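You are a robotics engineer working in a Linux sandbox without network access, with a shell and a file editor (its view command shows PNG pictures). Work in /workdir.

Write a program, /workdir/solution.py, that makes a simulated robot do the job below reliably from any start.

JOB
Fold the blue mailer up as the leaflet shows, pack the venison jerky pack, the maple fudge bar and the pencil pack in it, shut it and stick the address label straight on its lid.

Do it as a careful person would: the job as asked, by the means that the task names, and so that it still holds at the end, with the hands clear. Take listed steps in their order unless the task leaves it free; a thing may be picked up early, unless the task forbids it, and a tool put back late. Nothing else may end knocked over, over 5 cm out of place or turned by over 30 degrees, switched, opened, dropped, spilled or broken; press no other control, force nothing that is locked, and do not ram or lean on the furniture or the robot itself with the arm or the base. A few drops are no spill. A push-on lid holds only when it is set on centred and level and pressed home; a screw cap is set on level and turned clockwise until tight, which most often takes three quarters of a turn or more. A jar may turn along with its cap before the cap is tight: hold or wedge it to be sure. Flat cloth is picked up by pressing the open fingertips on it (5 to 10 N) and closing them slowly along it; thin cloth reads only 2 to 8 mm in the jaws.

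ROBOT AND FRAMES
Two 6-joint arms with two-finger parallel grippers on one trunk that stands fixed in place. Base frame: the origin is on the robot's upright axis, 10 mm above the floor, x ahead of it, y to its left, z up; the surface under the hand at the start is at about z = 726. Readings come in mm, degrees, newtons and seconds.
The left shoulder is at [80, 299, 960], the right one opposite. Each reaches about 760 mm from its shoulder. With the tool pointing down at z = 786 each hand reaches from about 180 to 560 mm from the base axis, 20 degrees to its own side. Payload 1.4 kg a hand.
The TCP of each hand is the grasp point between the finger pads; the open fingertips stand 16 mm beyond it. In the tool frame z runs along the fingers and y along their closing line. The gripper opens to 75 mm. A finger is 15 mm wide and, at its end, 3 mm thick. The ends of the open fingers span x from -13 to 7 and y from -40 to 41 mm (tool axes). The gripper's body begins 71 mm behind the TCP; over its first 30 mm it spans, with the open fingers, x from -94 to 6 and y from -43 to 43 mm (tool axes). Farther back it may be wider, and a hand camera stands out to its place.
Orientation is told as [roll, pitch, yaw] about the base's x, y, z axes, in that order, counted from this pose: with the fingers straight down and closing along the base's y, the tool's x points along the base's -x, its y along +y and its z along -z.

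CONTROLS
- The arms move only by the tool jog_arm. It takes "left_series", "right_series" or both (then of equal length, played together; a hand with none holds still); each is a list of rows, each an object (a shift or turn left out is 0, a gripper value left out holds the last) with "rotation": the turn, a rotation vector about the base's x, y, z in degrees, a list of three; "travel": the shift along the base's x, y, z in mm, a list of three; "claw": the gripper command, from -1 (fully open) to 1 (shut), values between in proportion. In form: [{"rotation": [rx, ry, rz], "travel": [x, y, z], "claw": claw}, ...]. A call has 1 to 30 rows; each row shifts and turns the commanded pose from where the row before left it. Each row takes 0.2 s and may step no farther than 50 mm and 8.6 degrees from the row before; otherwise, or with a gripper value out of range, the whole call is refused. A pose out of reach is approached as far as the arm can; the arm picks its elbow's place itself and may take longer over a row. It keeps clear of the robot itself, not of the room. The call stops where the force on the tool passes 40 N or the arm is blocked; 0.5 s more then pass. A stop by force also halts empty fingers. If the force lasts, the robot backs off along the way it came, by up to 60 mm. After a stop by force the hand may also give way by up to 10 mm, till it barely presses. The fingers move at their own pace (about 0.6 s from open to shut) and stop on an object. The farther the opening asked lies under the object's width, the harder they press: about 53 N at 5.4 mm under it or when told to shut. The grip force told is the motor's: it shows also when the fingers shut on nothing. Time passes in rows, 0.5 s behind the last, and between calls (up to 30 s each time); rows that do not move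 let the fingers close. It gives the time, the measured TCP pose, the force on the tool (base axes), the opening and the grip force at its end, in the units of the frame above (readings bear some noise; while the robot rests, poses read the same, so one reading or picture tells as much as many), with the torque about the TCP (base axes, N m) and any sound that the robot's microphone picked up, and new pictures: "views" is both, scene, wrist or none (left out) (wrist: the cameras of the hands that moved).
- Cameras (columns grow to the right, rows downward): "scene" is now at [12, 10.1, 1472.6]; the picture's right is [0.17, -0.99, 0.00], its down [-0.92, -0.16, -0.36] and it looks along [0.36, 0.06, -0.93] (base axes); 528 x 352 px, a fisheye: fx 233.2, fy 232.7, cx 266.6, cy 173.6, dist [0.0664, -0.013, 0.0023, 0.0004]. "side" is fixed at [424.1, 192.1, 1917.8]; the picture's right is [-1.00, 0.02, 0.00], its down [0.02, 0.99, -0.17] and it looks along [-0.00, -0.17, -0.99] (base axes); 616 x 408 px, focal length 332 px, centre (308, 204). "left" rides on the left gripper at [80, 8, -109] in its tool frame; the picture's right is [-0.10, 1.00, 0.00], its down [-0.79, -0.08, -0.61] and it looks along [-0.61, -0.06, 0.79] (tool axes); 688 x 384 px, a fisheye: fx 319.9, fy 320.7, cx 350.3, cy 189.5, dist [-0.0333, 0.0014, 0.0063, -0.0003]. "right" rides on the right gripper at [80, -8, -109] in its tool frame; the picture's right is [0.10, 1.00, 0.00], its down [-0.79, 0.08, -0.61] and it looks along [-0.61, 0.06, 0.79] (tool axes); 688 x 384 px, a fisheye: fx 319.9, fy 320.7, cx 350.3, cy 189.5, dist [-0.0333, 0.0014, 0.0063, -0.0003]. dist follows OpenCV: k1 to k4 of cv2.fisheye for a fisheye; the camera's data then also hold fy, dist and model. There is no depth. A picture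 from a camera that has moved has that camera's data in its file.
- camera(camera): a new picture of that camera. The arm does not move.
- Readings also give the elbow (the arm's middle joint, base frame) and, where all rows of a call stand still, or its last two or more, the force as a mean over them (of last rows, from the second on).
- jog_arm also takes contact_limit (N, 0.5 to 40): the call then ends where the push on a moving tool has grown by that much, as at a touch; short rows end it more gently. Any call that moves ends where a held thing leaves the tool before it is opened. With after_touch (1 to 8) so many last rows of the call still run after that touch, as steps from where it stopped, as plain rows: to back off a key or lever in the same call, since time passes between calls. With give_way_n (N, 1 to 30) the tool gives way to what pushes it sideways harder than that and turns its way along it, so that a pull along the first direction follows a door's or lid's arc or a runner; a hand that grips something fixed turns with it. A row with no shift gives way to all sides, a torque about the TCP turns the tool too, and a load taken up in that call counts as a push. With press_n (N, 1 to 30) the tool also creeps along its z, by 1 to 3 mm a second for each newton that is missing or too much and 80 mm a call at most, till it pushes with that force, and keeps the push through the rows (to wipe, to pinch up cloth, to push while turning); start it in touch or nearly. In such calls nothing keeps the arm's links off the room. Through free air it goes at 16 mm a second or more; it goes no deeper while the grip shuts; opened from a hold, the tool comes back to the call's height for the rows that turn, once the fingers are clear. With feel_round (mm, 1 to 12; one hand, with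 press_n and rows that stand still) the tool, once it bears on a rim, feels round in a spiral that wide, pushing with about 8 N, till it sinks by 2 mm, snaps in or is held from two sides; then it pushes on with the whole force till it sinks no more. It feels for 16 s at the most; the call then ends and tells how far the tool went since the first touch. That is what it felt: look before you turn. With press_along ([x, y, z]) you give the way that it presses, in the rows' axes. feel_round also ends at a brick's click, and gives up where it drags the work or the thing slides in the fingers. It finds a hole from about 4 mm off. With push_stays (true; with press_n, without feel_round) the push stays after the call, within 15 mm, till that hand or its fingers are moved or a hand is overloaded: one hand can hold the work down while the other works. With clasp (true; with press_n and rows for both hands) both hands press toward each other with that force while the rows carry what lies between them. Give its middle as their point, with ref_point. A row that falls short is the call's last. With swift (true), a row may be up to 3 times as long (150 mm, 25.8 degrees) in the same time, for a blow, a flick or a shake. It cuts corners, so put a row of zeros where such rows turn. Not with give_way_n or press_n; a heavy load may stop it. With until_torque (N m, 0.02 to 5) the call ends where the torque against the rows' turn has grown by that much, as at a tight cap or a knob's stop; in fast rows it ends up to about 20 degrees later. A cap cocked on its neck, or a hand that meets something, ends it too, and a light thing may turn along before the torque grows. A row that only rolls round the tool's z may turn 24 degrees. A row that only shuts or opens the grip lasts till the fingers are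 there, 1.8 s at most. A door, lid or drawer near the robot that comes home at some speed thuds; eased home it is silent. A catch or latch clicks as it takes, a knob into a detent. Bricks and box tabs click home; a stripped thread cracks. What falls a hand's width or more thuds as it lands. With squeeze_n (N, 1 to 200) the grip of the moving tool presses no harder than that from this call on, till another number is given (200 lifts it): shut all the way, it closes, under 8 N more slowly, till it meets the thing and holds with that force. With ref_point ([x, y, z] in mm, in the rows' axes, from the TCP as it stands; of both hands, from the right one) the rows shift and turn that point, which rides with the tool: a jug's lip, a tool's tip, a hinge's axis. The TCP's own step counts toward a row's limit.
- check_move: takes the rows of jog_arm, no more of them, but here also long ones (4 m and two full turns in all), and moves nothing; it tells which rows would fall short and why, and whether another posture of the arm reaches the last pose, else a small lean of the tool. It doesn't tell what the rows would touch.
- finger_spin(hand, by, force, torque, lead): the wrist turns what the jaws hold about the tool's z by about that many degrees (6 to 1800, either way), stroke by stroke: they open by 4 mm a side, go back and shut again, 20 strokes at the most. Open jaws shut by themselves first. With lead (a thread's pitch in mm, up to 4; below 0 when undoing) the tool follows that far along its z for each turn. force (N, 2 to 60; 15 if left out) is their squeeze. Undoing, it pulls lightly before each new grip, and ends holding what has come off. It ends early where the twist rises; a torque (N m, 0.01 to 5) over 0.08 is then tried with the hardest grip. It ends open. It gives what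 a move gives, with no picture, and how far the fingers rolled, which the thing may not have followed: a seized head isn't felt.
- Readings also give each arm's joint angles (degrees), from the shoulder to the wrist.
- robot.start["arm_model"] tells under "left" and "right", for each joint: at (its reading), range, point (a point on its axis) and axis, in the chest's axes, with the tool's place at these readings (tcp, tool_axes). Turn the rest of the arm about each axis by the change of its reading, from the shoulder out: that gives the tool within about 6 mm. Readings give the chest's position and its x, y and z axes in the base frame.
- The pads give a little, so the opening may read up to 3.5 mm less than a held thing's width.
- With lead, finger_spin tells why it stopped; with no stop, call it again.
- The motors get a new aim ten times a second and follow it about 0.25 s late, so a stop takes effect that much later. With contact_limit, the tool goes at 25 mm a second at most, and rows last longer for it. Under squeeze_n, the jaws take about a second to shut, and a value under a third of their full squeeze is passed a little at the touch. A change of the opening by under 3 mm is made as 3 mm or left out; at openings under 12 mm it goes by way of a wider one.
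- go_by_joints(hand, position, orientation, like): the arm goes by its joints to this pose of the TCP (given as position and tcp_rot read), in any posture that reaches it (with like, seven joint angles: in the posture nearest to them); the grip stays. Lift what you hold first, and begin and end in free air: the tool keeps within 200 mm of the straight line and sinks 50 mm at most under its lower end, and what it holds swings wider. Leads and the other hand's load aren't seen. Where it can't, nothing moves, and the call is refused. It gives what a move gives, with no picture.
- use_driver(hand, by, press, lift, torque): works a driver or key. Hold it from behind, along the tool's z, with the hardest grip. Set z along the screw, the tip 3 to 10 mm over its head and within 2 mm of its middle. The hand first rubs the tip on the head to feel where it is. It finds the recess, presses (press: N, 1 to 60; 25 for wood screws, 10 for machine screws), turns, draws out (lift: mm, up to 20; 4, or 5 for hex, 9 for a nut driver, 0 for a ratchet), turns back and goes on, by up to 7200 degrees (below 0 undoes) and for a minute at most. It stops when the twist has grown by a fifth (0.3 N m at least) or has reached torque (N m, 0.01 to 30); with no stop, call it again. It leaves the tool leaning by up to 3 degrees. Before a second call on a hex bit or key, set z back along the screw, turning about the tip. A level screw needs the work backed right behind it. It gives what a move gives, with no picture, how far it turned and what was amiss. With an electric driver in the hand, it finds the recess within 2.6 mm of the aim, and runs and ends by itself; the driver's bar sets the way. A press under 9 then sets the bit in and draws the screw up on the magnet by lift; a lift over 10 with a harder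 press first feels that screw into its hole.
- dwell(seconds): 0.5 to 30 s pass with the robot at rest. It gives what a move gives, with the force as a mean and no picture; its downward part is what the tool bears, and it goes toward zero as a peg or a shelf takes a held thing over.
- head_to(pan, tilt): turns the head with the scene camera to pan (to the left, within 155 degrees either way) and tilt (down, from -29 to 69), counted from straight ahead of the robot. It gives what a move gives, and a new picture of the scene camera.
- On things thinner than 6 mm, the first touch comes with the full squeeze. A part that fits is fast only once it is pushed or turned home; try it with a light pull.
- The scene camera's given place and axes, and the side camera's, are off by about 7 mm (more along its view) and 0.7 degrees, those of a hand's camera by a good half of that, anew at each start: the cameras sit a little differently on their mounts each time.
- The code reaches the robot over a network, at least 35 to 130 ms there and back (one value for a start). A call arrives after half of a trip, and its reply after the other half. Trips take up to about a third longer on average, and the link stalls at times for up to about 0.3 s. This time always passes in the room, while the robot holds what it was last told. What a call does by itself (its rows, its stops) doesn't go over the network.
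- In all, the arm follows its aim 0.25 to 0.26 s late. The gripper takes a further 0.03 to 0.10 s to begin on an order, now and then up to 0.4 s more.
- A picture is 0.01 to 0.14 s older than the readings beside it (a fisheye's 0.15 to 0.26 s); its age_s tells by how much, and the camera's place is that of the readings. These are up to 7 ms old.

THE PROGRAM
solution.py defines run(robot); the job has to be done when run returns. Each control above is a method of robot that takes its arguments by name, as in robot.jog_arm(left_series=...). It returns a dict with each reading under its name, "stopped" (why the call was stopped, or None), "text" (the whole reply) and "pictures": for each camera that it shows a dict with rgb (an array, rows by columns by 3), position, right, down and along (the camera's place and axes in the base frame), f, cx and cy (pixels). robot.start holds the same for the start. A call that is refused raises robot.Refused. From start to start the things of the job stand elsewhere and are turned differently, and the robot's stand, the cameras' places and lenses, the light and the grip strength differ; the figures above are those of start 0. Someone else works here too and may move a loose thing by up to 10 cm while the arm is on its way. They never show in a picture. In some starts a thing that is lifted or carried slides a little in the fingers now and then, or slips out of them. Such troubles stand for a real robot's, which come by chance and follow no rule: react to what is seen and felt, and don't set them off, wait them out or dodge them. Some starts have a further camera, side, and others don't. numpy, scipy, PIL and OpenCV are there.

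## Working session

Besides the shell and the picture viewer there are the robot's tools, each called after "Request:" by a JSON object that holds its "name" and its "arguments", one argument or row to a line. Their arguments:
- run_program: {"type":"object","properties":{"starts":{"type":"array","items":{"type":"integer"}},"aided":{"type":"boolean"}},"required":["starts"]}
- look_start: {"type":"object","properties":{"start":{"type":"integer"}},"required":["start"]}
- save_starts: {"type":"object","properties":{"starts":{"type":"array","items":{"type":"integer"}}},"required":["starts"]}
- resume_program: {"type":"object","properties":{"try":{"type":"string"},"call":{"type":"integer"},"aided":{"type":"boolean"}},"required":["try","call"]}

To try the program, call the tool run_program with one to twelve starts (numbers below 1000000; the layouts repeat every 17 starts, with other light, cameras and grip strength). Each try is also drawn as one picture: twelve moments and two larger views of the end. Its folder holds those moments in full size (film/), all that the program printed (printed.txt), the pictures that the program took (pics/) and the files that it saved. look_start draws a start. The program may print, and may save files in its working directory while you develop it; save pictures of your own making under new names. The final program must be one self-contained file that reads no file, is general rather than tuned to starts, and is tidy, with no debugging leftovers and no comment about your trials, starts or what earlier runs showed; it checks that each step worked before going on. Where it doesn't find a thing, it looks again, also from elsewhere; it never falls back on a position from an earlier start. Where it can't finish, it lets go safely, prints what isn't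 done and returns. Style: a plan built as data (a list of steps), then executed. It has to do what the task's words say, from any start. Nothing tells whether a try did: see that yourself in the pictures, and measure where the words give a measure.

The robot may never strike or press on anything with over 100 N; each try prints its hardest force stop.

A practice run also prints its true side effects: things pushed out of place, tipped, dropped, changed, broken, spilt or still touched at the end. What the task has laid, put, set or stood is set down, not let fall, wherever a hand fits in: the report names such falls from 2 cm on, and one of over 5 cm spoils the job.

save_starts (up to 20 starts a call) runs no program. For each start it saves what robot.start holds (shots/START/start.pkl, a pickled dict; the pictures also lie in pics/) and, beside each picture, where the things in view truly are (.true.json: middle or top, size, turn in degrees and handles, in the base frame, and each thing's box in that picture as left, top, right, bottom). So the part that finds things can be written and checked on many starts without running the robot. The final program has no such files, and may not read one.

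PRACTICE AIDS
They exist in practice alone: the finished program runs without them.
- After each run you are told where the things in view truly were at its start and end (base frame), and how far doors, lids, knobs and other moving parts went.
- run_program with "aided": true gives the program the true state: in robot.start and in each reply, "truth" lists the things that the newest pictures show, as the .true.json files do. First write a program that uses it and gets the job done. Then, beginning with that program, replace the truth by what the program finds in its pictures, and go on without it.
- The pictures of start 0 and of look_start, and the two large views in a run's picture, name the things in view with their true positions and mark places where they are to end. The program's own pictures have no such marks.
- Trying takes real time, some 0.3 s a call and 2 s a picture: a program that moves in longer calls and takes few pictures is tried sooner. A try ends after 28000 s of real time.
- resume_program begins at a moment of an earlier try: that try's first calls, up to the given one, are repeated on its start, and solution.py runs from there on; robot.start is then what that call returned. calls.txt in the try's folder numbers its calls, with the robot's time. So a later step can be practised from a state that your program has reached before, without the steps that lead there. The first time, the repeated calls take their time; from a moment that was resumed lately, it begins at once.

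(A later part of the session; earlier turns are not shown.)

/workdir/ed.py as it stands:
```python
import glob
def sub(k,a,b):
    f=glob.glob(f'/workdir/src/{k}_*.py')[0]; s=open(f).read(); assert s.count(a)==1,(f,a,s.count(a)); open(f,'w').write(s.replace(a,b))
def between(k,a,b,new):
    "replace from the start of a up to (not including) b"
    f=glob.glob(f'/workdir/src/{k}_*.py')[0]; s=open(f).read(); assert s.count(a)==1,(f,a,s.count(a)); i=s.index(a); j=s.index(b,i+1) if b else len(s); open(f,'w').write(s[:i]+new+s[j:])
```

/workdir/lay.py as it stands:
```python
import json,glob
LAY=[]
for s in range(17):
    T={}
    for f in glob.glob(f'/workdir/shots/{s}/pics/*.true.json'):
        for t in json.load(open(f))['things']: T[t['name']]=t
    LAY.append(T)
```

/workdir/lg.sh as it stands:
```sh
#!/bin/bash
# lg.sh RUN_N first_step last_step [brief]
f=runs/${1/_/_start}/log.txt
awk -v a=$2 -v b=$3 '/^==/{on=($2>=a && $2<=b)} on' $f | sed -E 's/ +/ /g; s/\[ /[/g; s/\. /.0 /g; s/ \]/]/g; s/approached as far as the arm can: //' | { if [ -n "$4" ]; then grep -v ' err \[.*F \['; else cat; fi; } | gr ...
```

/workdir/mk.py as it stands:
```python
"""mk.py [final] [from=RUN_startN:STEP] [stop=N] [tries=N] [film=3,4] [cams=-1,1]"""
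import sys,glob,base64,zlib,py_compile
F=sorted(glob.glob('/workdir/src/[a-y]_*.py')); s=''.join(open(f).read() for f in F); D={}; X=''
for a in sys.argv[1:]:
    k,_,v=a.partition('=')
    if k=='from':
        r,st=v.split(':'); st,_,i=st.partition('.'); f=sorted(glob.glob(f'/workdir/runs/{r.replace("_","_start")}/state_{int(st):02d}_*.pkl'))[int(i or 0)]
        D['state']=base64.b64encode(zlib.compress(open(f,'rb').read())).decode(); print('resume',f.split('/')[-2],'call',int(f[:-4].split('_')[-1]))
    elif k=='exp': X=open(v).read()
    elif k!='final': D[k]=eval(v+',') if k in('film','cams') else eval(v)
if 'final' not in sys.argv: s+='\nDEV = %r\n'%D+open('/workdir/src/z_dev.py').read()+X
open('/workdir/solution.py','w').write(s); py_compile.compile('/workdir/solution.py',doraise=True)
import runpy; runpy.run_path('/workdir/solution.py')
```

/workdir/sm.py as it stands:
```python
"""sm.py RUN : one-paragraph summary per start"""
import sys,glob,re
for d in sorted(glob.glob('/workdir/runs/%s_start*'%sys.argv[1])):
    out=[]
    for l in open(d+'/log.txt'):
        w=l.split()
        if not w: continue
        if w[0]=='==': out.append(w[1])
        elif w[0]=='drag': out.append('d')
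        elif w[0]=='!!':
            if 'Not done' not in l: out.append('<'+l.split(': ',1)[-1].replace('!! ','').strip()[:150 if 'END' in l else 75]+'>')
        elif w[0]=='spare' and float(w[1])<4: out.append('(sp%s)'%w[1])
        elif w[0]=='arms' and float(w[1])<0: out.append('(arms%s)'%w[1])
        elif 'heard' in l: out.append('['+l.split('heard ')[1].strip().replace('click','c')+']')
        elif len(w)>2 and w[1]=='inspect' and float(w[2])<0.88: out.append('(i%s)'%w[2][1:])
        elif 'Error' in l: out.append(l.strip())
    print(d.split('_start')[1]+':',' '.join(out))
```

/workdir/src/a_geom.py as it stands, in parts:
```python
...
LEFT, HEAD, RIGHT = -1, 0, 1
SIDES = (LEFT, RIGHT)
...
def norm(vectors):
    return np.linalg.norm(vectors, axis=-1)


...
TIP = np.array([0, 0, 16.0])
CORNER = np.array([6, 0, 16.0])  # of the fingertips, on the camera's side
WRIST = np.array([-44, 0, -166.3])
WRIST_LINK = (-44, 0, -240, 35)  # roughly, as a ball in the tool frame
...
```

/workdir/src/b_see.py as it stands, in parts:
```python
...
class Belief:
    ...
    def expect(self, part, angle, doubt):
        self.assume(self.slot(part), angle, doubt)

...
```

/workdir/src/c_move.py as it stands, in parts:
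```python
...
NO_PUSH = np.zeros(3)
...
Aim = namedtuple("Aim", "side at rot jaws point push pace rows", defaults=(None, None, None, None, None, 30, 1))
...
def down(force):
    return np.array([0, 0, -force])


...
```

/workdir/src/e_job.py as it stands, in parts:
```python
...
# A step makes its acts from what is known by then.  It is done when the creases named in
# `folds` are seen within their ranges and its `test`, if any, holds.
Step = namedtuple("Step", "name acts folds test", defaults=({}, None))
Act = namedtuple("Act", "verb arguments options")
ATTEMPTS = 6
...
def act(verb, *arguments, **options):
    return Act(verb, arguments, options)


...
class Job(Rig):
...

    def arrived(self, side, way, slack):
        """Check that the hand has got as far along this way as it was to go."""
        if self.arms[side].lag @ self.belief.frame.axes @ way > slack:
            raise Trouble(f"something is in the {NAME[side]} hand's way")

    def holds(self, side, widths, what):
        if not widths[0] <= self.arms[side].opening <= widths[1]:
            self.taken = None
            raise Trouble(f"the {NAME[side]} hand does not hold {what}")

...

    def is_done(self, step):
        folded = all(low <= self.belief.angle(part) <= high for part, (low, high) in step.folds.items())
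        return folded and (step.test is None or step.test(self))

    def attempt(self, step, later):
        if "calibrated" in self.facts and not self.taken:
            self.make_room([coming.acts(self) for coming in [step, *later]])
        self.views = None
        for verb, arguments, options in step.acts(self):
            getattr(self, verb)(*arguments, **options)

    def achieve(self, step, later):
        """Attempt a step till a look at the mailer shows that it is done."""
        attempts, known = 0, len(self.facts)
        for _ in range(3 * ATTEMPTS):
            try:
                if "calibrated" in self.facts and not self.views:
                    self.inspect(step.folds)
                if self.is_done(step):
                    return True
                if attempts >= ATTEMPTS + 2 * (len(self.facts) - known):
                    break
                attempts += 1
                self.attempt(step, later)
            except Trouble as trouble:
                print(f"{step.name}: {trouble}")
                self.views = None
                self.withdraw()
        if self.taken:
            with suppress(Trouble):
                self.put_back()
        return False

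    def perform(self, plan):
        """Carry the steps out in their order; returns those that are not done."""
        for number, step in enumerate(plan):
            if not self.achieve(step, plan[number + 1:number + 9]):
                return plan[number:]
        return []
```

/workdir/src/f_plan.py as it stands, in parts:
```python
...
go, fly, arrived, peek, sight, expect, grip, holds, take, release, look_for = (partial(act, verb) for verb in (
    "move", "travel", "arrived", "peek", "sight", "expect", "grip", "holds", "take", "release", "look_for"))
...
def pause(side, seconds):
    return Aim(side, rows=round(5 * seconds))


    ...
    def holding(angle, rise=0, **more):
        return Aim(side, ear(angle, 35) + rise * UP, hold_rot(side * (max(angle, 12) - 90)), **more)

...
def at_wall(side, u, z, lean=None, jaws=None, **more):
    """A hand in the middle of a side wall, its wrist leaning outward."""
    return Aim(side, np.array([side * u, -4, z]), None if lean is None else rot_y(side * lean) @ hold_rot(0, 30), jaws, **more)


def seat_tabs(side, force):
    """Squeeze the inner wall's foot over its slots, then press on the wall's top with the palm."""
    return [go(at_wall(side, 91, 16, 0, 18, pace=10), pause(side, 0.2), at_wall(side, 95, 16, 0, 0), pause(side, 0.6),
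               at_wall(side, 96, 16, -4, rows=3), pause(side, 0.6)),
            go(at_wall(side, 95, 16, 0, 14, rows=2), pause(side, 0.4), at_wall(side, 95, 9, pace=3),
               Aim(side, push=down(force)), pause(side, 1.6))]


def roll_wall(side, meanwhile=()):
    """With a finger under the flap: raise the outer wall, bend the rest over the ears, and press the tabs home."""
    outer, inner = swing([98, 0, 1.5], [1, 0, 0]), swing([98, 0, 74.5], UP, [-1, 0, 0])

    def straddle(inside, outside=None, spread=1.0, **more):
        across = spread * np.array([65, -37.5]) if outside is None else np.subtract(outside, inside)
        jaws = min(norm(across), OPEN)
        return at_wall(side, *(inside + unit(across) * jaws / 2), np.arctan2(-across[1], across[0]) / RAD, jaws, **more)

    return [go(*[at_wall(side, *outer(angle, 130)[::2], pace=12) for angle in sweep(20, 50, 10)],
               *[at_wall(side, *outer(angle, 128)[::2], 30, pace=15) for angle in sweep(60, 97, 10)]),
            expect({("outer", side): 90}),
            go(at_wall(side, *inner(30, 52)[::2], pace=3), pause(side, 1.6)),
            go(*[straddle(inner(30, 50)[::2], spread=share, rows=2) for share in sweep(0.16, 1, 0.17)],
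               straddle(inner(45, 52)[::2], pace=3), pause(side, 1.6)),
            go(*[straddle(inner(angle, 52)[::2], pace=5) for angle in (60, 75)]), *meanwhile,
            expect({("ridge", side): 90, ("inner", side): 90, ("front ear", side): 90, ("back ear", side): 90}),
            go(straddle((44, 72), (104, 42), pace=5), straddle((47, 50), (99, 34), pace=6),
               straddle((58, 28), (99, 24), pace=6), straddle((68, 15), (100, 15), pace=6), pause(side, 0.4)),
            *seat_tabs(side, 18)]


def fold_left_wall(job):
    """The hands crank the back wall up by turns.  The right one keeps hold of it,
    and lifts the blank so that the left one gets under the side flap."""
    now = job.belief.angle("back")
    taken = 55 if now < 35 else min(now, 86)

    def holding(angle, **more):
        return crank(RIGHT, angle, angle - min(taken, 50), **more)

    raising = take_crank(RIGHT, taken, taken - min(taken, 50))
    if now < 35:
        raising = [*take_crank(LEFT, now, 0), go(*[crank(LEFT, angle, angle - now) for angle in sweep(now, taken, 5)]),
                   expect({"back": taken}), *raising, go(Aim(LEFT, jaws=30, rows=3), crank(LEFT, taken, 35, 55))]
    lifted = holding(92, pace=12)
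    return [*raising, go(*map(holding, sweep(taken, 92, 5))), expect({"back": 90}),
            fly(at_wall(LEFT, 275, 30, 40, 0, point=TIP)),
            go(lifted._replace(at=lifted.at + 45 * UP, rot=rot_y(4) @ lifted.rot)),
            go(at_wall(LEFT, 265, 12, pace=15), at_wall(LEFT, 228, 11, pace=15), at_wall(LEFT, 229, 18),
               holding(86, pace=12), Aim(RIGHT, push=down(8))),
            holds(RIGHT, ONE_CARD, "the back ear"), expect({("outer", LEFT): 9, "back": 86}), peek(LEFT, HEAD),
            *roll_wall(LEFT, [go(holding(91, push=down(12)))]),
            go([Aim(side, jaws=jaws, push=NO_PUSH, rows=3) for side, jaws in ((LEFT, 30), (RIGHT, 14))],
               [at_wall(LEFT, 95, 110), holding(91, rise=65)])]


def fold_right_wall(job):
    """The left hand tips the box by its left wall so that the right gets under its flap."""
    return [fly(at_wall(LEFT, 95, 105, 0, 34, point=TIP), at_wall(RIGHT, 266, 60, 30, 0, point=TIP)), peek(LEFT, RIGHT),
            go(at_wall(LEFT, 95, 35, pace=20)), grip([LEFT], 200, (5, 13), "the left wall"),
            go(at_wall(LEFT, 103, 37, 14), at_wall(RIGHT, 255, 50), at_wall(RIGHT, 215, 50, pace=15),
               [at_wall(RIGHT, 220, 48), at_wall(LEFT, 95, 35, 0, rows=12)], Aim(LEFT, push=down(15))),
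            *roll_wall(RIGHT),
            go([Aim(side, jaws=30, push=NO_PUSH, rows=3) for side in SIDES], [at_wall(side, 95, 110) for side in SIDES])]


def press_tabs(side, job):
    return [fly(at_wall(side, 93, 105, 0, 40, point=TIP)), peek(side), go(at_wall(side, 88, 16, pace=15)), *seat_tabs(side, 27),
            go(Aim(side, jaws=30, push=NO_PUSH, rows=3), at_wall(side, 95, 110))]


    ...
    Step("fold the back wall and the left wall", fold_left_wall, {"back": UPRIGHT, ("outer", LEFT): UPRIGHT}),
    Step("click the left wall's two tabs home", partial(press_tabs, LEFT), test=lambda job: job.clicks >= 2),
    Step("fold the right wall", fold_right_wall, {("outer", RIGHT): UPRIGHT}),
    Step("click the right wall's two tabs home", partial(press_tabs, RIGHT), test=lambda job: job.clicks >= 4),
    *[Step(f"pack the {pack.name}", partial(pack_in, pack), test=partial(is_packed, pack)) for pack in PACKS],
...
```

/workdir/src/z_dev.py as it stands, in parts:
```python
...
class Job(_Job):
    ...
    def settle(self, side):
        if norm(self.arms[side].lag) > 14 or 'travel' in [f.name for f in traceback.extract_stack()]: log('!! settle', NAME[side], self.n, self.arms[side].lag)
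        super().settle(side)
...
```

```bash
cd /workdir; export OMP_NUM_THREADS=1; PYTHONPATH=.:$PYTHONPATH python3 tp.py '071_*' '06[1-9]*' 2>&1 | tail -8
```

```text
head ven visible 64 missed 0 [] found 66 err50/95 [ 4.7  12.93] false 9 ['061_start4/p004_s', '067_start4/p362_s']
head map visible 68 missed 0 [] found 75 err50/95 [ 6.4  12.55] false 4 ['061_start4/p004_s']
head pen visible 26 missed 0 [] found 49 err50/95 [ 6.3 17.7] false 1 ['061_start4/p004_s']
hand ven visible 101 missed 93 ['071_start0/p095_r', '071_start0/p311_r', '071_start0/p353_r'] found 15 err50/95 [1.9  4.63] false 2 ['061_start4/p148_l']
hand map visible 68 missed 54 ['071_start0/p110_l', '071_start1/p125_r', '071_start5/p312_l'] found 16 err50/95 [2.6  6.47] false 1 ['071_start5/p068_r']
hand pen visible 54 missed 38 ['071_start0/p110_l', '071_start1/p109_l', '061_start5/p067_r'] found 21 err50/95 [3.2 6.1] false 0 []
```

Request:
{"name": "run_program", "arguments": {
  "starts": [0,1,3,7],
  "aided": true
}}

```text
start 0: the program ran to its end; ended at 626 s after 330 calls; force stops 2, the hardest at 67 N; side effects: camp box right back ear is still touched; camp box left side is still touched; camp box left inner is still touched; camp box front is still touched; camp box right dust is still touched; picture: runs/072_start0/film.png
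truly, at the start (base frame, mm): blue mailer middle [344.0, 66.0, 727.0], turned -126.0 degrees; venison jerky pack middle [338.0, 408.0, 737.0], turned -72.0 degrees; blue mailer inside top [347.0, 64.0, 728.0], turned -126.0 degrees; maple fudge bar middle [415.0, 430.0, 737.0], turned -74.0 degrees; pencil pack middle [492.0, 452.0, 737.0], turned -76.0 degrees; address label middle [300.0, -380.0, 801.0], turned -94.0 degrees; blue mailer left front ear middle [338.0, 220.0, 727.0], turned to -0.0 degrees (shut 90.0, open 0.0); blue mailer right outer wall middle [265.0, -43.0, 727.0], turned to -0.0 degrees (shut 90.0, open 0.0); blue mailer right wall top middle [241.0, -75.0, 727.0], turned to 0.0 degrees (shut 90.0, open 0.0); blue mailer right front ear middle [196.0, 23.0, 727.0], turned to -0.0 degrees (shut 90.0, open 0.0); blue mailer left wall top middle [446.0, 208.0, 727.0], turned to 0.0 degrees (shut 90.0, open 0.0); blue mailer left outer wall middle [422.0, 176.0, 727.0], turned to -0.0 degrees (shut 90.0, open 0.0); blue mailer right inner wall middle [218.0, -107.0, 727.0], turned to 0.0 degrees (shut 90.0, open 0.0); blue mailer right back ear middle [349.0, -87.0, 727.0], turned to 0.0 degrees (shut 90.0, open 0.0); blue mailer left inner wall middle [469.0, 240.0, 727.0], turned to 0.0 degrees (shut 90.0, open 0.0); treat tray middle [415.0, 430.0, 730.0], turned -74.0 degrees
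truly, at the end (base frame, mm): blue mailer middle [362.0, 109.0, 930.0], turned -137.0 degrees; venison jerky pack middle [338.0, 408.0, 737.0], turned -72.0 degrees; blue mailer inside top [365.0, 106.0, 931.0], turned -137.0 degrees; maple fudge bar middle [415.0, 430.0, 737.0], turned -74.0 degrees; pencil pack middle [492.0, 452.0, 737.0], turned -76.0 degrees; address label middle [300.0, -380.0, 801.0], turned -94.0 degrees; blue mailer left front ear middle [411.0, 204.0, 957.0], turned to 90.0 degrees (shut 90.0, open 0.0); blue mailer right back ear middle [341.0, -27.0, 973.0], turned to -46.1 degrees (shut 90.0, open 0.0); blue mailer left outer wall middle [438.0, 177.0, 952.0], turned to 90.4 degrees (shut 90.0, open 0.0); blue mailer left inner wall middle [435.0, 174.0, 957.0], turned to 122.5 degrees (shut 90.0, open 0.0); blue mailer left wall top middle [441.0, 178.0, 990.0], turned to 57.0 degrees (shut 90.0, open 0.0); blue mailer left back ear middle [462.0, 147.0, 953.0], turned to 90.0 degrees (shut 90.0, open 0.0); blue mailer right outer wall middle [264.0, 18.0, 949.0], turned to -0.4 degrees (shut 90.0, open 0.0); blue mailer front wall middle [324.0, 159.0, 968.0], turned to 80.8 degrees (shut 90.0, open 0.0); blue mailer right wall top middle [235.0, -8.0, 954.0], turned to 0.2 degrees (shut 90.0, open 0.0); blue mailer back wall middle [411.0, 64.0, 962.0], turned to 81.2 degrees (shut 90.0, open 0.0)
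truly, parts that move: blue mailer left front ear turns from 90 (shut) to 0 (open) degrees: -0 at the start, -70.5 to 143.7 on the way, 90 at the end; blue mailer right outer wall turns from 90 (shut) to 0 (open) degrees: -0 at the start, -0.8 to 3.1 on the way, -0.4 at the end; blue mailer right wall top turns from 90 (shut) to 0 (open) degrees: 0 at the start, 0 to 0.4 on the way, 0.2 at the end; blue mailer right front ear turns from 90 (shut) to 0 (open) degrees: -0 at the start, -70.5 to 143.2 on the way, 72.5 at the end; blue mailer left wall top turns from 90 (shut) to 0 (open) degrees: 0 at the start, 0 to 65.6 on the way, 57 at the end; blue mailer left outer wall turns from 90 (shut) to 0 (open) degrees: -0 at the start, -0 to 90.4 on the way, 90.4 at the end; blue mailer right inner wall turns from 90 (shut) to 0 (open) degrees: 0 at the start, 0 to 0 on the way, -0 at the end; blue mailer right back ear turns from 90 (shut) to 0 (open) degrees: 0 at the start, -50.2 to 148.1 on the way, -46.1 at the end

start 1: the program ran to its end; ended at 641 s after 354 calls; force stops 1, the hardest at 56 N; side effects: camp box right back ear is still touched; camp box left side is still touched; camp box left inner is still touched; camp box right dust is still touched; picture: runs/072_start1/film.png
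truly, at the start (base frame, mm): blue mailer middle [377.0, -14.0, 732.0], turned -138.0 degrees; venison jerky pack middle [362.0, 382.0, 743.0], turned -142.0 degrees; blue mailer inside top [380.0, -17.0, 734.0], turned -138.0 degrees; maple fudge bar middle [410.0, 317.0, 743.0], turned -144.0 degrees; pencil pack middle [457.0, 253.0, 743.0], turned -146.0 degrees; address label middle [345.0, -442.0, 806.0], turned -89.0 degrees; label feeder middle [386.0, -442.0, 768.0], turned -89.0 degrees; treat tray middle [410.0, 317.0, 735.0], turned -144.0 degrees; blue mailer left front ear middle [404.0, 137.0, 732.0], turned to -0.0 degrees (shut 90.0, open 0.0); blue mailer front wall middle [313.0, 56.0, 732.0], turned to 0.0 degrees (shut 90.0, open 0.0); blue mailer right lid wing middle [420.0, -231.0, 732.0], turned to 0.0 degrees (shut 90.0, open 0.0); blue mailer left outer wall middle [477.0, 76.0, 732.0], turned to -0.0 degrees (shut 90.0, open 0.0); blue mailer left wall top middle [507.0, 103.0, 732.0], turned to 0.0 degrees (shut 90.0, open 0.0); blue mailer left inner wall middle [536.0, 130.0, 732.0], turned to 0.0 degrees (shut 90.0, open 0.0); blue mailer right back ear middle [351.0, -166.0, 732.0], turned to 0.0 degrees (shut 90.0, open 0.0); blue mailer right front ear middle [224.0, -26.0, 732.0], turned to -0.0 degrees (shut 90.0, open 0.0)
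truly, at the end (base frame, mm): blue mailer middle [321.0, -60.0, 936.0], turned -132.0 degrees; venison jerky pack middle [362.0, 382.0, 743.0], turned -142.0 degrees; blue mailer inside top [325.0, -63.0, 937.0], turned -132.0 degrees; maple fudge bar middle [410.0, 317.0, 743.0], turned -144.0 degrees; pencil pack middle [457.0, 253.0, 743.0], turned -146.0 degrees; address label middle [345.0, -442.0, 806.0], turned -89.0 degrees; blue mailer left front ear middle [365.0, 37.0, 961.0], turned to 90.0 degrees (shut 90.0, open 0.0); blue mailer right back ear middle [308.0, -197.0, 980.0], turned to -31.8 degrees (shut 90.0, open 0.0); blue mailer left outer wall middle [394.0, 13.0, 954.0], turned to 90.4 degrees (shut 90.0, open 0.0); blue mailer left inner wall middle [391.0, 9.0, 958.0], turned to 121.8 degrees (shut 90.0, open 0.0); blue mailer left wall top middle [400.0, 13.0, 991.0], turned to 57.7 degrees (shut 90.0, open 0.0); blue mailer left back ear middle [419.0, -15.0, 951.0], turned to 90.0 degrees (shut 90.0, open 0.0); blue mailer right outer wall middle [233.0, -159.0, 961.0], turned to -1.4 degrees (shut 90.0, open 0.0); blue mailer right lid wing middle [370.0, -216.0, 1024.0], turned to -66.4 degrees (shut 90.0, open 0.0); blue mailer right wall top middle [206.0, -188.0, 968.0], turned to 0.3 degrees (shut 90.0, open 0.0); blue mailer front wall middle [283.0, -15.0, 980.0], turned to 81.0 degrees (shut 90.0, open 0.0)
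truly, parts that move: blue mailer left front ear turns from 90 (shut) to 0 (open) degrees: -0 at the start, -19.7 to 144.3 on the way, 90 at the end; blue mailer front wall turns from 90 (shut) to 0 (open) degrees: 0 at the start, 0 to 143.8 on the way, 81 at the end; blue mailer right lid wing turns from 90 (shut) to 0 (open) degrees: 0 at the start, -70.2 to 0.2 on the way, -66.4 at the end; blue mailer left outer wall turns from 90 (shut) to 0 (open) degrees: -0 at the start, -0 to 90.4 on the way, 90.4 at the end; blue mailer left wall top turns from 90 (shut) to 0 (open) degrees: 0 at the start, 0 to 71.1 on the way, 57.7 at the end; blue mailer left inner wall turns from 90 (shut) to 0 (open) degrees: 0 at the start, 0 to 123.2 on the way, 121.8 at the end; blue mailer right back ear turns from 90 (shut) to 0 (open) degrees: 0 at the start, -35.2 to 145.3 on the way, -31.8 at the end; blue mailer right front ear turns from 90 (shut) to 0 (open) degrees: -0 at the start, -19.7 to 143.7 on the way, 82.8 at the end

start 3: the program ran to its end; ended at 479 s after 249 calls; force stops 1, the hardest at 61 N; side effects: camp box right back ear is still touched; camp box left side is still touched; camp box left inner is still touched; camp box front is still touched; camp box right dust is still touched; picture: runs/072_start3/film.png
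truly, at the start (base frame, mm): blue mailer middle [375.0, 26.0, 737.0], turned -102.0 degrees; venison jerky pack middle [339.0, 407.0, 747.0], turned -55.0 degrees; blue mailer inside top [379.0, 25.0, 738.0], turned -102.0 degrees; maple fudge bar middle [406.0, 450.0, 747.0], turned -57.0 degrees; pencil pack middle [473.0, 494.0, 747.0], turned -59.0 degrees; address label middle [373.0, -387.0, 810.0], turned -59.0 degrees; blue mailer front wall middle [282.0, 47.0, 737.0], turned to 0.0 degrees (shut 90.0, open 0.0); blue mailer right front ear middle [257.0, -72.0, 737.0], turned to -0.0 degrees (shut 90.0, open 0.0); blue mailer right outer wall middle [346.0, -106.0, 737.0], turned to -0.0 degrees (shut 90.0, open 0.0); blue mailer left front ear middle [309.0, 165.0, 737.0], turned to -0.0 degrees (shut 90.0, open 0.0); blue mailer right wall top middle [337.0, -144.0, 737.0], turned to 0.0 degrees (shut 90.0, open 0.0); blue mailer left outer wall middle [404.0, 158.0, 737.0], turned to -0.0 degrees (shut 90.0, open 0.0); blue mailer back wall middle [468.0, 6.0, 737.0], turned to -0.0 degrees (shut 90.0, open 0.0); blue mailer right inner wall middle [329.0, -183.0, 737.0], turned to 0.0 degrees (shut 90.0, open 0.0); blue mailer right back ear middle [441.0, -113.0, 737.0], turned to 0.0 degrees (shut 90.0, open 0.0); blue mailer left inner wall middle [421.0, 235.0, 737.0], turned to 0.0 degrees (shut 90.0, open 0.0)
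truly, at the end (base frame, mm): blue mailer middle [361.0, 56.0, 927.0], turned -140.0 degrees; venison jerky pack middle [339.0, 407.0, 747.0], turned -55.0 degrees; blue mailer inside top [364.0, 53.0, 927.0], turned -140.0 degrees; maple fudge bar middle [406.0, 450.0, 747.0], turned -57.0 degrees; pencil pack middle [473.0, 494.0, 747.0], turned -59.0 degrees; address label middle [373.0, -387.0, 810.0], turned -59.0 degrees; blue mailer left outer wall middle [443.0, 114.0, 956.0], turned to 90.4 degrees (shut 90.0, open 0.0); blue mailer left inner wall middle [439.0, 110.0, 960.0], turned to 122.4 degrees (shut 90.0, open 0.0); blue mailer left front ear middle [417.0, 141.0, 967.0], turned to 90.0 degrees (shut 90.0, open 0.0); blue mailer right back ear middle [331.0, -84.0, 946.0], turned to -42.8 degrees (shut 90.0, open 0.0); blue mailer left wall top middle [448.0, 107.0, 993.0], turned to 57.1 degrees (shut 90.0, open 0.0); blue mailer left back ear middle [464.0, 83.0, 950.0], turned to 90.0 degrees (shut 90.0, open 0.0); blue mailer right lid wing middle [383.0, -116.0, 1001.0], turned to -64.5 degrees (shut 90.0, open 0.0); blue mailer right outer wall middle [258.0, -31.0, 935.0], turned to -0.1 degrees (shut 90.0, open 0.0); blue mailer front wall middle [328.0, 100.0, 976.0], turned to 80.9 degrees (shut 90.0, open 0.0); blue mailer back wall middle [408.0, 2.0, 947.0], turned to 81.0 degrees (shut 90.0, open 0.0)
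truly, parts that move: blue mailer front wall turns from 90 (shut) to 0 (open) degrees: 0 at the start, 0 to 158.8 on the way, 80.9 at the end; blue mailer right front ear turns from 90 (shut) to 0 (open) degrees: -0 at the start, -69.9 to 143.7 on the way, 81.8 at the end; blue mailer right outer wall turns from 90 (shut) to 0 (open) degrees: -0 at the start, -0.1 to 3.1 on the way, -0.1 at the end; blue mailer left front ear turns from 90 (shut) to 0 (open) degrees: -0 at the start, -69.9 to 143.2 on the way, 90 at the end; blue mailer right wall top turns from 90 (shut) to 0 (open) degrees: 0 at the start, 0 to 0.6 on the way, 0.6 at the end; blue mailer left outer wall turns from 90 (shut) to 0 (open) degrees: -0 at the start, -0 to 90.4 on the way, 90.4 at the end; blue mailer back wall turns from 90 (shut) to 0 (open) degrees: -0 at the start, -0 to 92.3 on the way, 81 at the end; blue mailer right inner wall turns from 90 (shut) to 0 (open) degrees: 0 at the start, 0 to 0 on the way, -0 at the end

start 7: the program ran to its end; ended at 946 s after 466 calls; force stops 0; side effects: none; picture: runs/072_start7/film.png
truly, at the start (base frame, mm): blue mailer middle [384.0, -113.0, 727.0], turned -109.0 degrees; venison jerky pack middle [284.0, 289.0, 737.0], turned -82.0 degrees; blue mailer inside top [388.0, -114.0, 728.0], turned -109.0 degrees; maple fudge bar middle [363.0, 296.0, 737.0], turned -84.0 degrees; pencil pack middle [443.0, 304.0, 737.0], turned -86.0 degrees; address label middle [378.0, -419.0, 800.0], turned -78.0 degrees; blue mailer left front ear middle [334.0, 32.0, 727.0], turned to -0.0 degrees (shut 90.0, open 0.0); blue mailer front wall middle [294.0, -82.0, 727.0], turned to 0.0 degrees (shut 90.0, open 0.0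); blue mailer left inner wall middle [453.0, 90.0, 727.0], turned to 0.0 degrees (shut 90.0, open 0.0); blue mailer left wall top middle [440.0, 52.0, 727.0], turned to 0.0 degrees (shut 90.0, open 0.0); blue mailer right front ear middle [256.0, -198.0, 727.0], turned to -0.0 degrees (shut 90.0, open 0.0); treat tray middle [363.0, 296.0, 730.0], turned -84.0 degrees; blue mailer left outer wall middle [427.0, 15.0, 727.0], turned to -0.0 degrees (shut 90.0, open 0.0); blue mailer right outer wall middle [340.0, -241.0, 727.0], turned to -0.0 degrees (shut 90.0, open 0.0); blue mailer right wall top middle [327.0, -279.0, 727.0], turned to 0.0 degrees (shut 90.0, open 0.0); blue mailer back wall middle [474.0, -144.0, 727.0], turned to -0.0 degrees (shut 90.0, open 0.0)
truly, at the end (base frame, mm): blue mailer middle [472.0, -29.0, 727.0], turned -88.0 degrees; venison jerky pack middle [481.0, -24.0, 736.0], turned 92.0 degrees; blue mailer inside top [476.0, -29.0, 728.0], turned -88.0 degrees; maple fudge bar middle [481.0, -26.0, 752.0], turned 92.0 degrees; pencil pack middle [483.0, -25.0, 768.0], turned 92.0 degrees; address label middle [468.0, -56.0, 800.0], turned -89.0 degrees; label feeder middle [418.0, -410.0, 763.0], turned -78.0 degrees; treat tray middle [363.0, 296.0, 730.0], turned -84.0 degrees; blue mailer left wall top middle [469.0, 66.0, 800.0], turned to 87.4 degrees (shut 90.0, open 0.0); blue mailer right wall top middle [475.0, -125.0, 800.0], turned to 93.3 degrees (shut 90.0, open 0.0); blue mailer left front ear middle [436.0, 65.0, 762.0], turned to 89.5 degrees (shut 90.0, open 0.0); blue mailer left outer wall middle [468.0, 69.0, 764.0], turned to 89.6 degrees (shut 90.0, open 0.0); blue mailer left lid wing middle [470.0, 58.0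, 770.0], turned to 89.2 degrees (shut 90.0, open 0.0); blue mailer left inner wall middle [469.0, 62.0, 764.0], turned to 92.1 degrees (shut 90.0, open 0.0); blue mailer right outer wall middle [475.0, -128.0, 764.0], turned to 89.6 degrees (shut 90.0, open 0.0); blue mailer right lid wing middle [476.0, -117.0, 770.0], turned to 89.2 degrees (shut 90.0, open 0.0)
truly, parts that move: blue mailer left front ear turns from 90 (shut) to 0 (open) degrees: -0 at the start, -72.1 to 143.4 on the way, 89.5 at the end; blue mailer front wall turns from 90 (shut) to 0 (open) degrees: 0 at the start, 0 to 159.5 on the way, 89.3 at the end; blue mailer left inner wall turns from 90 (shut) to 0 (open) degrees: 0 at the start, 0 to 108.7 on the way, 92.1 at the end; blue mailer left wall top turns from 90 (shut) to 0 (open) degrees: 0 at the start, 0 to 90.4 on the way, 87.4 at the end; blue mailer right front ear turns from 90 (shut) to 0 (open) degrees: -0 at the start, -72.1 to 143.5 on the way, 89.5 at the end; blue mailer left outer wall turns from 90 (shut) to 0 (open) degrees: -0 at the start, -0 to 90.3 on the way, 89.6 at the end; blue mailer right outer wall turns from 90 (shut) to 0 (open) degrees: -0 at the start, -0 to 90.3 on the way, 89.6 at the end; blue mailer right wall top turns from 90 (shut) to 0 (open) degrees: 0 at the start, -0.1 to 99.2 on the way, 93.3 at the end
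```

```bash
cd /workdir; python3 sm.py 072
```

```text
0: 0 1 d 2 d <settle left 99 [-1.4  0.5 20.9]> d 3 4 d 5 6 7 8 9 d <settle right 257 [-1.1 -0.2 18.3]> d <settle left 307 [-73.  -13.   -1.5]> <stopped in row 11 (right hand): the force on the tool passed its limit at 4> <stopped in row 8 (left hand): the arm was blocked; the commanded pose is no> <settle left 311 [ 40.4  46.5 -17.5]> <settle right 313 [ 13.9 -80.3 -20.9]> <stopped in row 2 (left hand): the force on the tool passed its limit at 67 > <settle left 319 [-17.8  28.7  -5.9]> <stopped in row 8 (right hand): the arm was blocked; the commanded pose is n> <settle left 322 [-42.5  28.9  -7.7]> <stopped in row 8 (right hand): the arm was blocked; the commanded pose is n> <settle left 325 [-47.7  34.  -11.1]> <stopped in row 8 (right hand): the arm was blocked; the commanded pose is n> <settle left 328 [-49.1  36.3 -12.1]> <stopped in row 8 (right hand): the arm was blocked; the commanded pose is n> <halt>
1: 0 1 d <settle right 72 [ 1.8 -1.6 14.5]> 2 d d 3 4 5 6 7 d 8 9 d d d d (sp2) <settle left 335 [-81.7   3.6 -13.3]> <settle right 337 [ 18.5 -60.1 -17.7]> <stopped in row 2 (left hand): the force on the tool passed its limit at 56 > <settle left 343 [-23.1  39.2 -17.1]> <stopped in row 8 (right hand): the arm was blocked; the commanded pose is n> <settle left 346 [-36.2  40.7 -15.1]> <stopped in row 8 (right hand): the arm was blocked; the commanded pose is n> <settle left 349 [-41.   44.  -19.2]> <stopped in row 8 (right hand): the arm was blocked; the commanded pose is n> <settle left 352 [-41.5  43.9 -19.9]> <stopped in row 8 (right hand): the arm was blocked; the commanded pose is n> <halt>
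3: 0 1 2 d 3 4 5 6 7 8 9 <settle left 230 [-84.9 -11.9 -18.4]> <settle right 232 [ 16.  -72.8 -27.6]> <stopped in row 2 (left hand): the force on the tool passed its limit at 61 > <settle left 238 [-22.   29.7 -12.3]> <stopped in row 8 (right hand): the arm was blocked; the commanded pose is n> <settle left 241 [-51.7  39.8 -20.1]> <stopped in row 8 (right hand): the arm was blocked; the commanded pose is n> <settle left 244 [-57.5  43.1 -24. ]> <stopped in row 8 (right hand): the arm was blocked; the commanded pose is n> <settle left 247 [-57.3  45.3 -25. ]> <stopped in row 8 (right hand): the arm was blocked; the commanded pose is n> <halt>
7: 0 1 2 d 3 4 5 6 7 d 7 8 9 [c, c] 11 d [c, c] 13 14 <the maple fudge bar is not where it was> 14 15 16 d 17 18 20 <END t946 clicks 4 ven[-4, 9, 9] y0 t0 map[-2, 9, 25] y0 t0 pen[-3, 11, 41] y0 t0 add[26, -4, 73] y-1 t2>
```

```bash
cd /workdir; ./lg.sh 072_3 9 9 | sed -n 17,50p | cut -c1-130; echo;  ./lg.sh 072_7 9 9 | sed -n 24,46p | cut -c1-130; grep -n -A3 "^2*2[89]" runs/072_start3/calls.txt | cut -c1-200 | tail -8
```

```text
 214 t409 l [-93.6 40.0 102.8] err [1.4 1.6 0.5] F [2.6 1.8 -1.7] g 30.0
 215 blue[400, 13, 737] y-94 t0 rbe=87 l=-8 bw=92
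 215 t412 r [95.1 28.8 37.5] err [0.1 0.6 1.8] F [-1.8 3.3 2.2] g 2.1
 216 blue[399, 13, 737] y-93 t0
 217 blue[396, 14, 762] y-92 t19 row=3 bw=72 l=-1
 217 t417 r [96.9 25.9 77.4] err [1.9 -2.3 -3.3] F [-1.1 -1.0 -2.6] g 2.1
 218 blue[402, 0, 737] y-92 t0 rbe=92 liw=6 row=0 lwt=6 bw=88 low=4
 218 t420 l [-234.9 -3.4 14.4] err [-5.9 0.6 -3.6] F [-4.3 -0.1 -1.5] g 0.0
 218 t420 r [102.0 37.7 40.0] err [7.0 5.8 1.3] F [6.5 -2.8 8.5] g 2.1
 220 peek [396.1 0.1 734.1 -91.8] err [-5.9 0.1 -1.9 0.2] low 8/4 lwt 1/6 liw 1/6 rbe 81/92 fit 0.93
 221 blue[402, 1, 737] y-92 t0 liw=11 lwt=14 low=90
 221 t425 l [-81.6 -2.2 128.3] err [0.8 1.8 -0.3] F [-2.5 -3.1 0.6] g 0.0
 222 liw=16 lwt=20 lfe=90
 222 t428 l [-71.3 -2.4 121.1] err [0.7 1.6 1.5] F [-3.1 -1.4 2.2] g 0.0
 223 blue[401, 1, 737] y-91 t0 lwt=33 liw=19 lbe=90
 223 t434 l [-91.5 -2.0 93.8] err [2.2 2.0 1.3] F [-2.3 -2.4 2.2] g 75.0
 224 lwt=61
 224 t435 l [-79.2 -2.3 71.4] err [1.0 1.7 2.2] F [-1.6 -0.8 3.2] g 75.0
 225 blue[402, 1, 737] y-92 t0 rbe=90 llw=-3
 225 t436 r [91.6 35.2 39.9] err [-3.4 6.4 3.7] F [-2.0 5.4 10.8] g 2.1
 226 blue[402, 0, 737] y-92 t0 liw=93 lwt=68
 226 t440 l [-81.5 0.6 17.8] err [2.5 4.6 2.8] F [-1.5 -1.5 2.0] g 31.7
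 227 blue[401, -1, 738] y-91 t0 liw=112
 227 t443 l [-91.4 -3.3 17.8] err [4.6 0.7 1.8] F [-6.4 -0.7 4.4] g 8.6
 228 blue[401, -1, 737] y-91 t0 liw=107
 228 t447 l [-90.1 -5.1 10.4] err [4.9 -1.1 1.4] F [0.1 0.5 26.5] g 13.9
 229 blue[391, 15, 803] y-93 t21 liw=100 lwt=60 rbe=85 fw=84
 229 t449 l [-93.9 -5.3 111.2] err [1.1 -1.3 1.2] F [1.1 1.5 -3.1] g 29.8
 229 t449 r [93.8 9.4 102.0] err [-1.2 0.1 0.8] F [0.8 0.2 -2.4] g 14.1
 230 blue[414, 124, 884] y-132 t24 liw=122 rbe=47 lwt=57 rlw=-25 row=-0 fw=82
!! settle left 230 [-84.9 -11.9 -18.4]
 231 blue[413, 124, 883] y-131 t24
 232 blue[355, 47, 922] y-132 t11 rbe=-35 rlw=-64 bw=81
!! settle right 232 [16.0 -72.8 -27.6]

 247 peek [366.3 -74.9 724.6 -95.5] err [-3.7 0.1 -1.4 -0.5] fw 94/90 lwt 1/6 liw 1/5 rbe 83/91 fit 0.93
 248 blue[370, -75, 727] y-96 t0 liw=10 lwt=12 low=89
 248 t484 l [-85.2 -3.0 126.7] err [-2.8 1.0 -1.9] F [-2.3 -3.6 0.1] g 0.0
 249 liw=15 lwt=18 lfe=90
 249 t488 l [-74.3 -2.4 119.2] err [-2.3 1.6 -0.4] F [-3.6 -2.8 2.7] g 0.0
 250 blue[369, -75, 727] y-95 t0 lwt=32 liw=17 lbe=90
 250 t493 l [-93.6 -1.8 93.9] err [0.1 2.2 1.3] F [-2.8 -2.4 2.3] g 75.0
 251 lwt=63
 251 t495 l [-80.0 -2.1 69.8] err [0.3 1.9 0.6] F [-3.3 -1.8 2.8] g 75.0
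 252 blue[370, -76, 727] y-96 t0 rbe=90 llw=-3
 252 t496 r [92.1 33.1 38.4] err [-2.9 4.2 2.2] F [-0.2 1.9 9.8] g 2.2
 253 blue[370, -77, 727] y-96 t0 liw=89 lwt=71
 253 t500 l [-81.9 0.8 17.1] err [2.1 4.8 2.1] F [-1.7 -2.2 2.8] g 32.8
 254 blue[369, -77, 728] y-96 t1 liw=109
 254 t503 l [-90.8 -1.2 17.0] err [5.2 2.8 1.0] F [-4.6 0.4 3.1] g 8.6
 255 blue[369, -77, 727] y-96 t0 liw=91 lwt=89 heard click, click
 255 t507 l [-91.2 -5.4 8.8] err [3.8 -1.4 -0.2] F [0.2 1.3 22.4] g 13.6
 256 lwt=90 liw=89 rbe=86
 256 t509 l [-95.0 -3.9 109.1] err [0.0 0.1 -0.9] F [-0.4 0.3 -1.2] g 29.6
 256 t509 r [94.0 10.2 102.7] err [-1.0 0.9 1.5] F [0.8 1.3 -1.9] g 14.0
 257 bw=91 fw=88
 262 inspect 0.92 [368.9 -75.7 724.6 -96.4] err [-0.1 1.3 -1.4 -0.4] fit 0.80
31-31 52.4 s camera
32-32 57.2 s jog_arm
--
228:228 446.6 s jog_arm
229:229 448.6 s jog_arm
230-230 452.0 s jog_arm
231-231 452.8 s go_by_joints
232-232 456.4 s jog_arm
```

```bash
cd /workdir; cat > /tmp/e.py <<'E'
from ed import *
between('f','def seat_tabs','def roll_wall','''def has_clicked(job):
    return job.clicks >= 2


def seat_tabs(side):
    """Squeeze the inner wall's foot over its slots, ease the grip, and press on the wall's top with the palm."""
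    def seating(lean, force):
        return [go(at_wall(side, 91, 16, 0, 18, point=TIP, pace=10), pause(side, 0.2), at_wall(side, 95, 14, 0, 0),
                   pause(side, 0.6), at_wall(side, 96, 14, lean, rows=3), pause(side, 0.6)),
                go(at_wall(side, 98, 9, rows=2), Aim(side, point=PALM, push=down(force)), pause(side, 1.6), squeeze_n=5),
                go(Aim(side, jaws=16), pause(side, 1), Aim(side, push=NO_PUSH), squeeze_n=200)]

    return act("until", has_clicked, seating(-4, 22), seating(-6, 27), seating(-2, 30), seating(-5, 30))


''')
sub('f','''            *seat_tabs(side, 18)]''','''            seat_tabs(side), leave_wall(side)]''')
sub('f','''def roll_wall(''','''def leave_wall(side):
    return go(Aim(side, jaws=30, point=TIP, push=NO_PUSH, rows=3), at_wall(side, 95, 110, 0))


def roll_wall(''')
sub('f','''            expect({("outer", side): 90}),
''','''            expect({("outer", side): 90}), act("listen"),
''')
sub('f','''            go([Aim(side, jaws=jaws, push=NO_PUSH, rows=3) for side, jaws in ((LEFT, 30), (RIGHT, 14))],
               [at_wall(LEFT, 95, 110), holding(91, rise=65)])]''','''            go(Aim(RIGHT, jaws=14, push=NO_PUSH, rows=3), holding(91, rise=65))]''')
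sub('f','''            *roll_wall(RIGHT),
            go([Aim(side, jaws=30, push=NO_PUSH, rows=3) for side in SIDES], [at_wall(side, 95, 110) for side in SIDES])]''','''            *roll_wall(RIGHT), leave_wall(LEFT)]''')
sub('f',''' *seat_tabs(side, 27),
            go(Aim(side, jaws=30, push=NO_PUSH, rows=3), at_wall(side, 95, 110))]''','''
            seat_tabs(side), leave_wall(side)]''')
sub('f','test=lambda job: job.clicks >= 2)','test=has_clicked, vital=False)')
sub('f','test=lambda job: job.clicks >= 4)','test=has_clicked, vital=False)')
sub('a','WRIST = np','PALM = np.array([6, 0, -68.0])\nWRIST = np')
sub('e','''`test`, if any, holds.
Step = namedtuple("Step", "name acts folds test", defaults=({}, None))''','''`test`, if any, holds.  The steps after a
# `vital` one cannot do without it.
Step = namedtuple("Step", "name acts folds test vital", defaults=({}, None, True))''')
sub('e','''    def arrived(self''','''    def listen(self):
        self.clicks = 0

    def until(self, test, *ways):
        """Try one list of acts after the other till the test holds."""
        for acts in ways:
            if not test(self):
                self.carry_out(acts)

    def arrived(self''')
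sub('e','''        for verb, arguments, options in step.acts(self):
            getattr(self, verb)(*arguments, **options)
''','''        self.carry_out(step.acts(self))
''')
sub('e','''    def is_done(self, step):''','''    def carry_out(self, acts):
        for verb, arguments, options in acts:
            getattr(self, verb)(*arguments, **options)

    def is_done(self, step):''')
between('e','    def perform',None,'''    def perform(self, plan):
        """Carry the steps out in their order; returns those that are not done."""
        undone = []
        for number, step in enumerate(plan):
            if any(earlier.vital for earlier in undone) or not self.achieve(step, plan[number + 1:number + 9]):
                undone.append(step)
        return undone
''')
sub('e','attempts >= ATTEMPTS + 2','attempts >= (ATTEMPTS if step.vital else 1) + 2')
sub('z',"norm(self.arms[side].lag) > 14 or ","")
E
PYTHONPATH=. python3 /tmp/e.py; python3 mk.py; python3 fake.py 3; python3 mk.py from=072_3:9 tries=3
```

```text
3 calls 313 pics 115 sim 845 cpu 9  3:(394,14,-88) 16:(464,-28,-90)
resume 072_start3 call 202
```

Request:
{"name": "resume_program", "arguments": {
  "try": "072_start3",
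  "call": 202,
  "aided": true
}}

```text
start 3: the program ran to its end; ended at 525 s after 66 calls; force stops 2, the hardest at 40 N; side effects: camp box right inner is still touched; camp box left side is still touched; camp box left inner is still touched; picture: runs/073_start3/film.png
truly, at the start (base frame, mm): blue mailer middle [375.0, 26.0, 737.0], turned -102.0 degrees; venison jerky pack middle [339.0, 407.0, 747.0], turned -55.0 degrees; blue mailer inside top [379.0, 25.0, 738.0], turned -102.0 degrees; maple fudge bar middle [406.0, 450.0, 747.0], turned -57.0 degrees; pencil pack middle [473.0, 494.0, 747.0], turned -59.0 degrees; address label middle [373.0, -387.0, 810.0], turned -59.0 degrees; blue mailer front wall middle [282.0, 47.0, 737.0], turned to 0.0 degrees (shut 90.0, open 0.0); blue mailer right front ear middle [257.0, -72.0, 737.0], turned to -0.0 degrees (shut 90.0, open 0.0); blue mailer right outer wall middle [346.0, -106.0, 737.0], turned to -0.0 degrees (shut 90.0, open 0.0); blue mailer left front ear middle [309.0, 165.0, 737.0], turned to -0.0 degrees (shut 90.0, open 0.0); blue mailer right wall top middle [337.0, -144.0, 737.0], turned to 0.0 degrees (shut 90.0, open 0.0); blue mailer left outer wall middle [404.0, 158.0, 737.0], turned to -0.0 degrees (shut 90.0, open 0.0); blue mailer back wall middle [468.0, 6.0, 737.0], turned to -0.0 degrees (shut 90.0, open 0.0); blue mailer right inner wall middle [329.0, -183.0, 737.0], turned to 0.0 degrees (shut 90.0, open 0.0); blue mailer right back ear middle [441.0, -113.0, 737.0], turned to 0.0 degrees (shut 90.0, open 0.0); blue mailer left inner wall middle [421.0, 235.0, 737.0], turned to 0.0 degrees (shut 90.0, open 0.0)
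truly, at the end (base frame, mm): blue mailer middle [234.0, 241.0, 905.0], turned -166.0 degrees; venison jerky pack middle [339.0, 407.0, 747.0], turned -55.0 degrees; blue mailer inside top [235.0, 237.0, 905.0], turned -166.0 degrees; maple fudge bar middle [406.0, 450.0, 747.0], turned -57.0 degrees; pencil pack middle [473.0, 494.0, 747.0], turned -59.0 degrees; address label middle [373.0, -387.0, 810.0], turned -59.0 degrees; blue mailer left outer wall middle [334.0, 253.0, 933.0], turned to 90.3 degrees (shut 90.0, open 0.0); blue mailer left inner wall middle [328.0, 250.0, 937.0], turned to 118.7 degrees (shut 90.0, open 0.0); blue mailer left front ear middle [323.0, 286.0, 949.0], turned to 89.9 degrees (shut 90.0, open 0.0); blue mailer left wall top middle [336.0, 239.0, 969.0], turned to 61.0 degrees (shut 90.0, open 0.0); blue mailer left back ear middle [339.0, 217.0, 921.0], turned to 89.9 degrees (shut 90.0, open 0.0); blue mailer front wall middle [225.0, 287.0, 962.0], turned to 82.0 degrees (shut 90.0, open 0.0); blue mailer back wall middle [253.0, 171.0, 915.0], turned to 81.9 degrees (shut 90.0, open 0.0); blue mailer left lid wing middle [384.0, 132.0, 964.0], turned to -1.2 degrees (shut 90.0, open 0.0); blue mailer lid middle [273.0, 104.0, 972.0], turned to -34.6 degrees (shut 90.0, open 0.0); blue mailer right wall top middle [172.0, 249.0, 850.0], turned to 6.3 degrees (shut 90.0, open 0.0)
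truly, parts that move: blue mailer front wall turns from 90 (shut) to 0 (open) degrees: 0 at the start, 0 to 158.8 on the way, 82 at the end; blue mailer right front ear turns from 90 (shut) to 0 (open) degrees: -0 at the start, -69.9 to 143.7 on the way, 83 at the end; blue mailer right outer wall turns from 90 (shut) to 0 (open) degrees: -0 at the start, -114 to 4.7 on the way, -114 at the end; blue mailer left front ear turns from 90 (shut) to 0 (open) degrees: -0 at the start, -69.9 to 143.2 on the way, 89.9 at the end; blue mailer right wall top turns from 90 (shut) to 0 (open) degrees: 0 at the start, 0 to 6.3 on the way, 6.3 at the end; blue mailer left outer wall turns from 90 (shut) to 0 (open) degrees: -0 at the start, -0 to 90.3 on the way, 90.3 at the end; blue mailer back wall turns from 90 (shut) to 0 (open) degrees: -0 at the start, -0 to 92.3 on the way, 81.9 at the end; blue mailer right inner wall turns from 90 (shut) to 0 (open) degrees: 0 at the start, 0 to 0 on the way, -0 at the end
```

```bash
cd /workdir; python3 sm.py 073; ./lg.sh 073_3 9 12 | grep -B5 -A4 heard | cut -c1-120
```

```text
3: 9 [c, c] <a pose was out of reach> <stopped in row 8 (left hand): the force on the tool passed its limit at 40 > <stopped in row 10 (left hand): the arm was blocked; the commanded pose is n> <stopped in row 9 (left hand): the arm was blocked; the commanded pose is no> <stopped in row 8 (left hand): the arm was blocked; the commanded pose is no> <stopped in row 8 (left hand): the arm was blocked; the commanded pose is no> <stopped in row 8 (left hand): the arm was blocked; the commanded pose is no> <settle left 238 [-88.6 -28.6 -19.4]> <stopped in row 8 (right hand): the force on the tool passed its limit at 40> <settle left 244 [-10.2   2.7  -0.1]> <the mailer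 does not look as it should> <the mailer does not look as it should> <the mailer does not look as it should> <the mailer does not look as it should> <halt>
 225 t436 r [91.3 34.7 40.0] err [-3.7 5.9 3.8] F [-1.3 3.2 12.0] g 2.1
 226 blue[402, 1, 737] y-92 t0 liw=94 lwt=66
 226 t440 l [-82.1 1.1 18.2] err [1.9 5.1 3.2] F [-1.9 -2.0 3.4] g 31.5
 227 blue[402, 0, 737] y-92 t0 liw=111 lwt=70
 227 t443 l [-92.3 -1.6 16.1] err [3.7 2.4 2.1] F [-6.6 -2.8 5.7] g 8.8
 228 liw=100 lwt=80 heard click, click
 228 t446 l [-89.0 -47.5 80.4] err [4.2 3.7 1.8] F [2.1 -1.8 26.8] g 9.9
 229 ["left hand out of reach, row 1 (row 1: the arm can't take that pose from this posture; short by 0.0 mm and 8.0 deg
 229 t448 l [-89.0 -47.4 81.9] err [0.0 0.0 0.] F [0.4 -0.5 -0.2] g 15.8
!! fold the back wall and the left wall: a pose was out of reach
```

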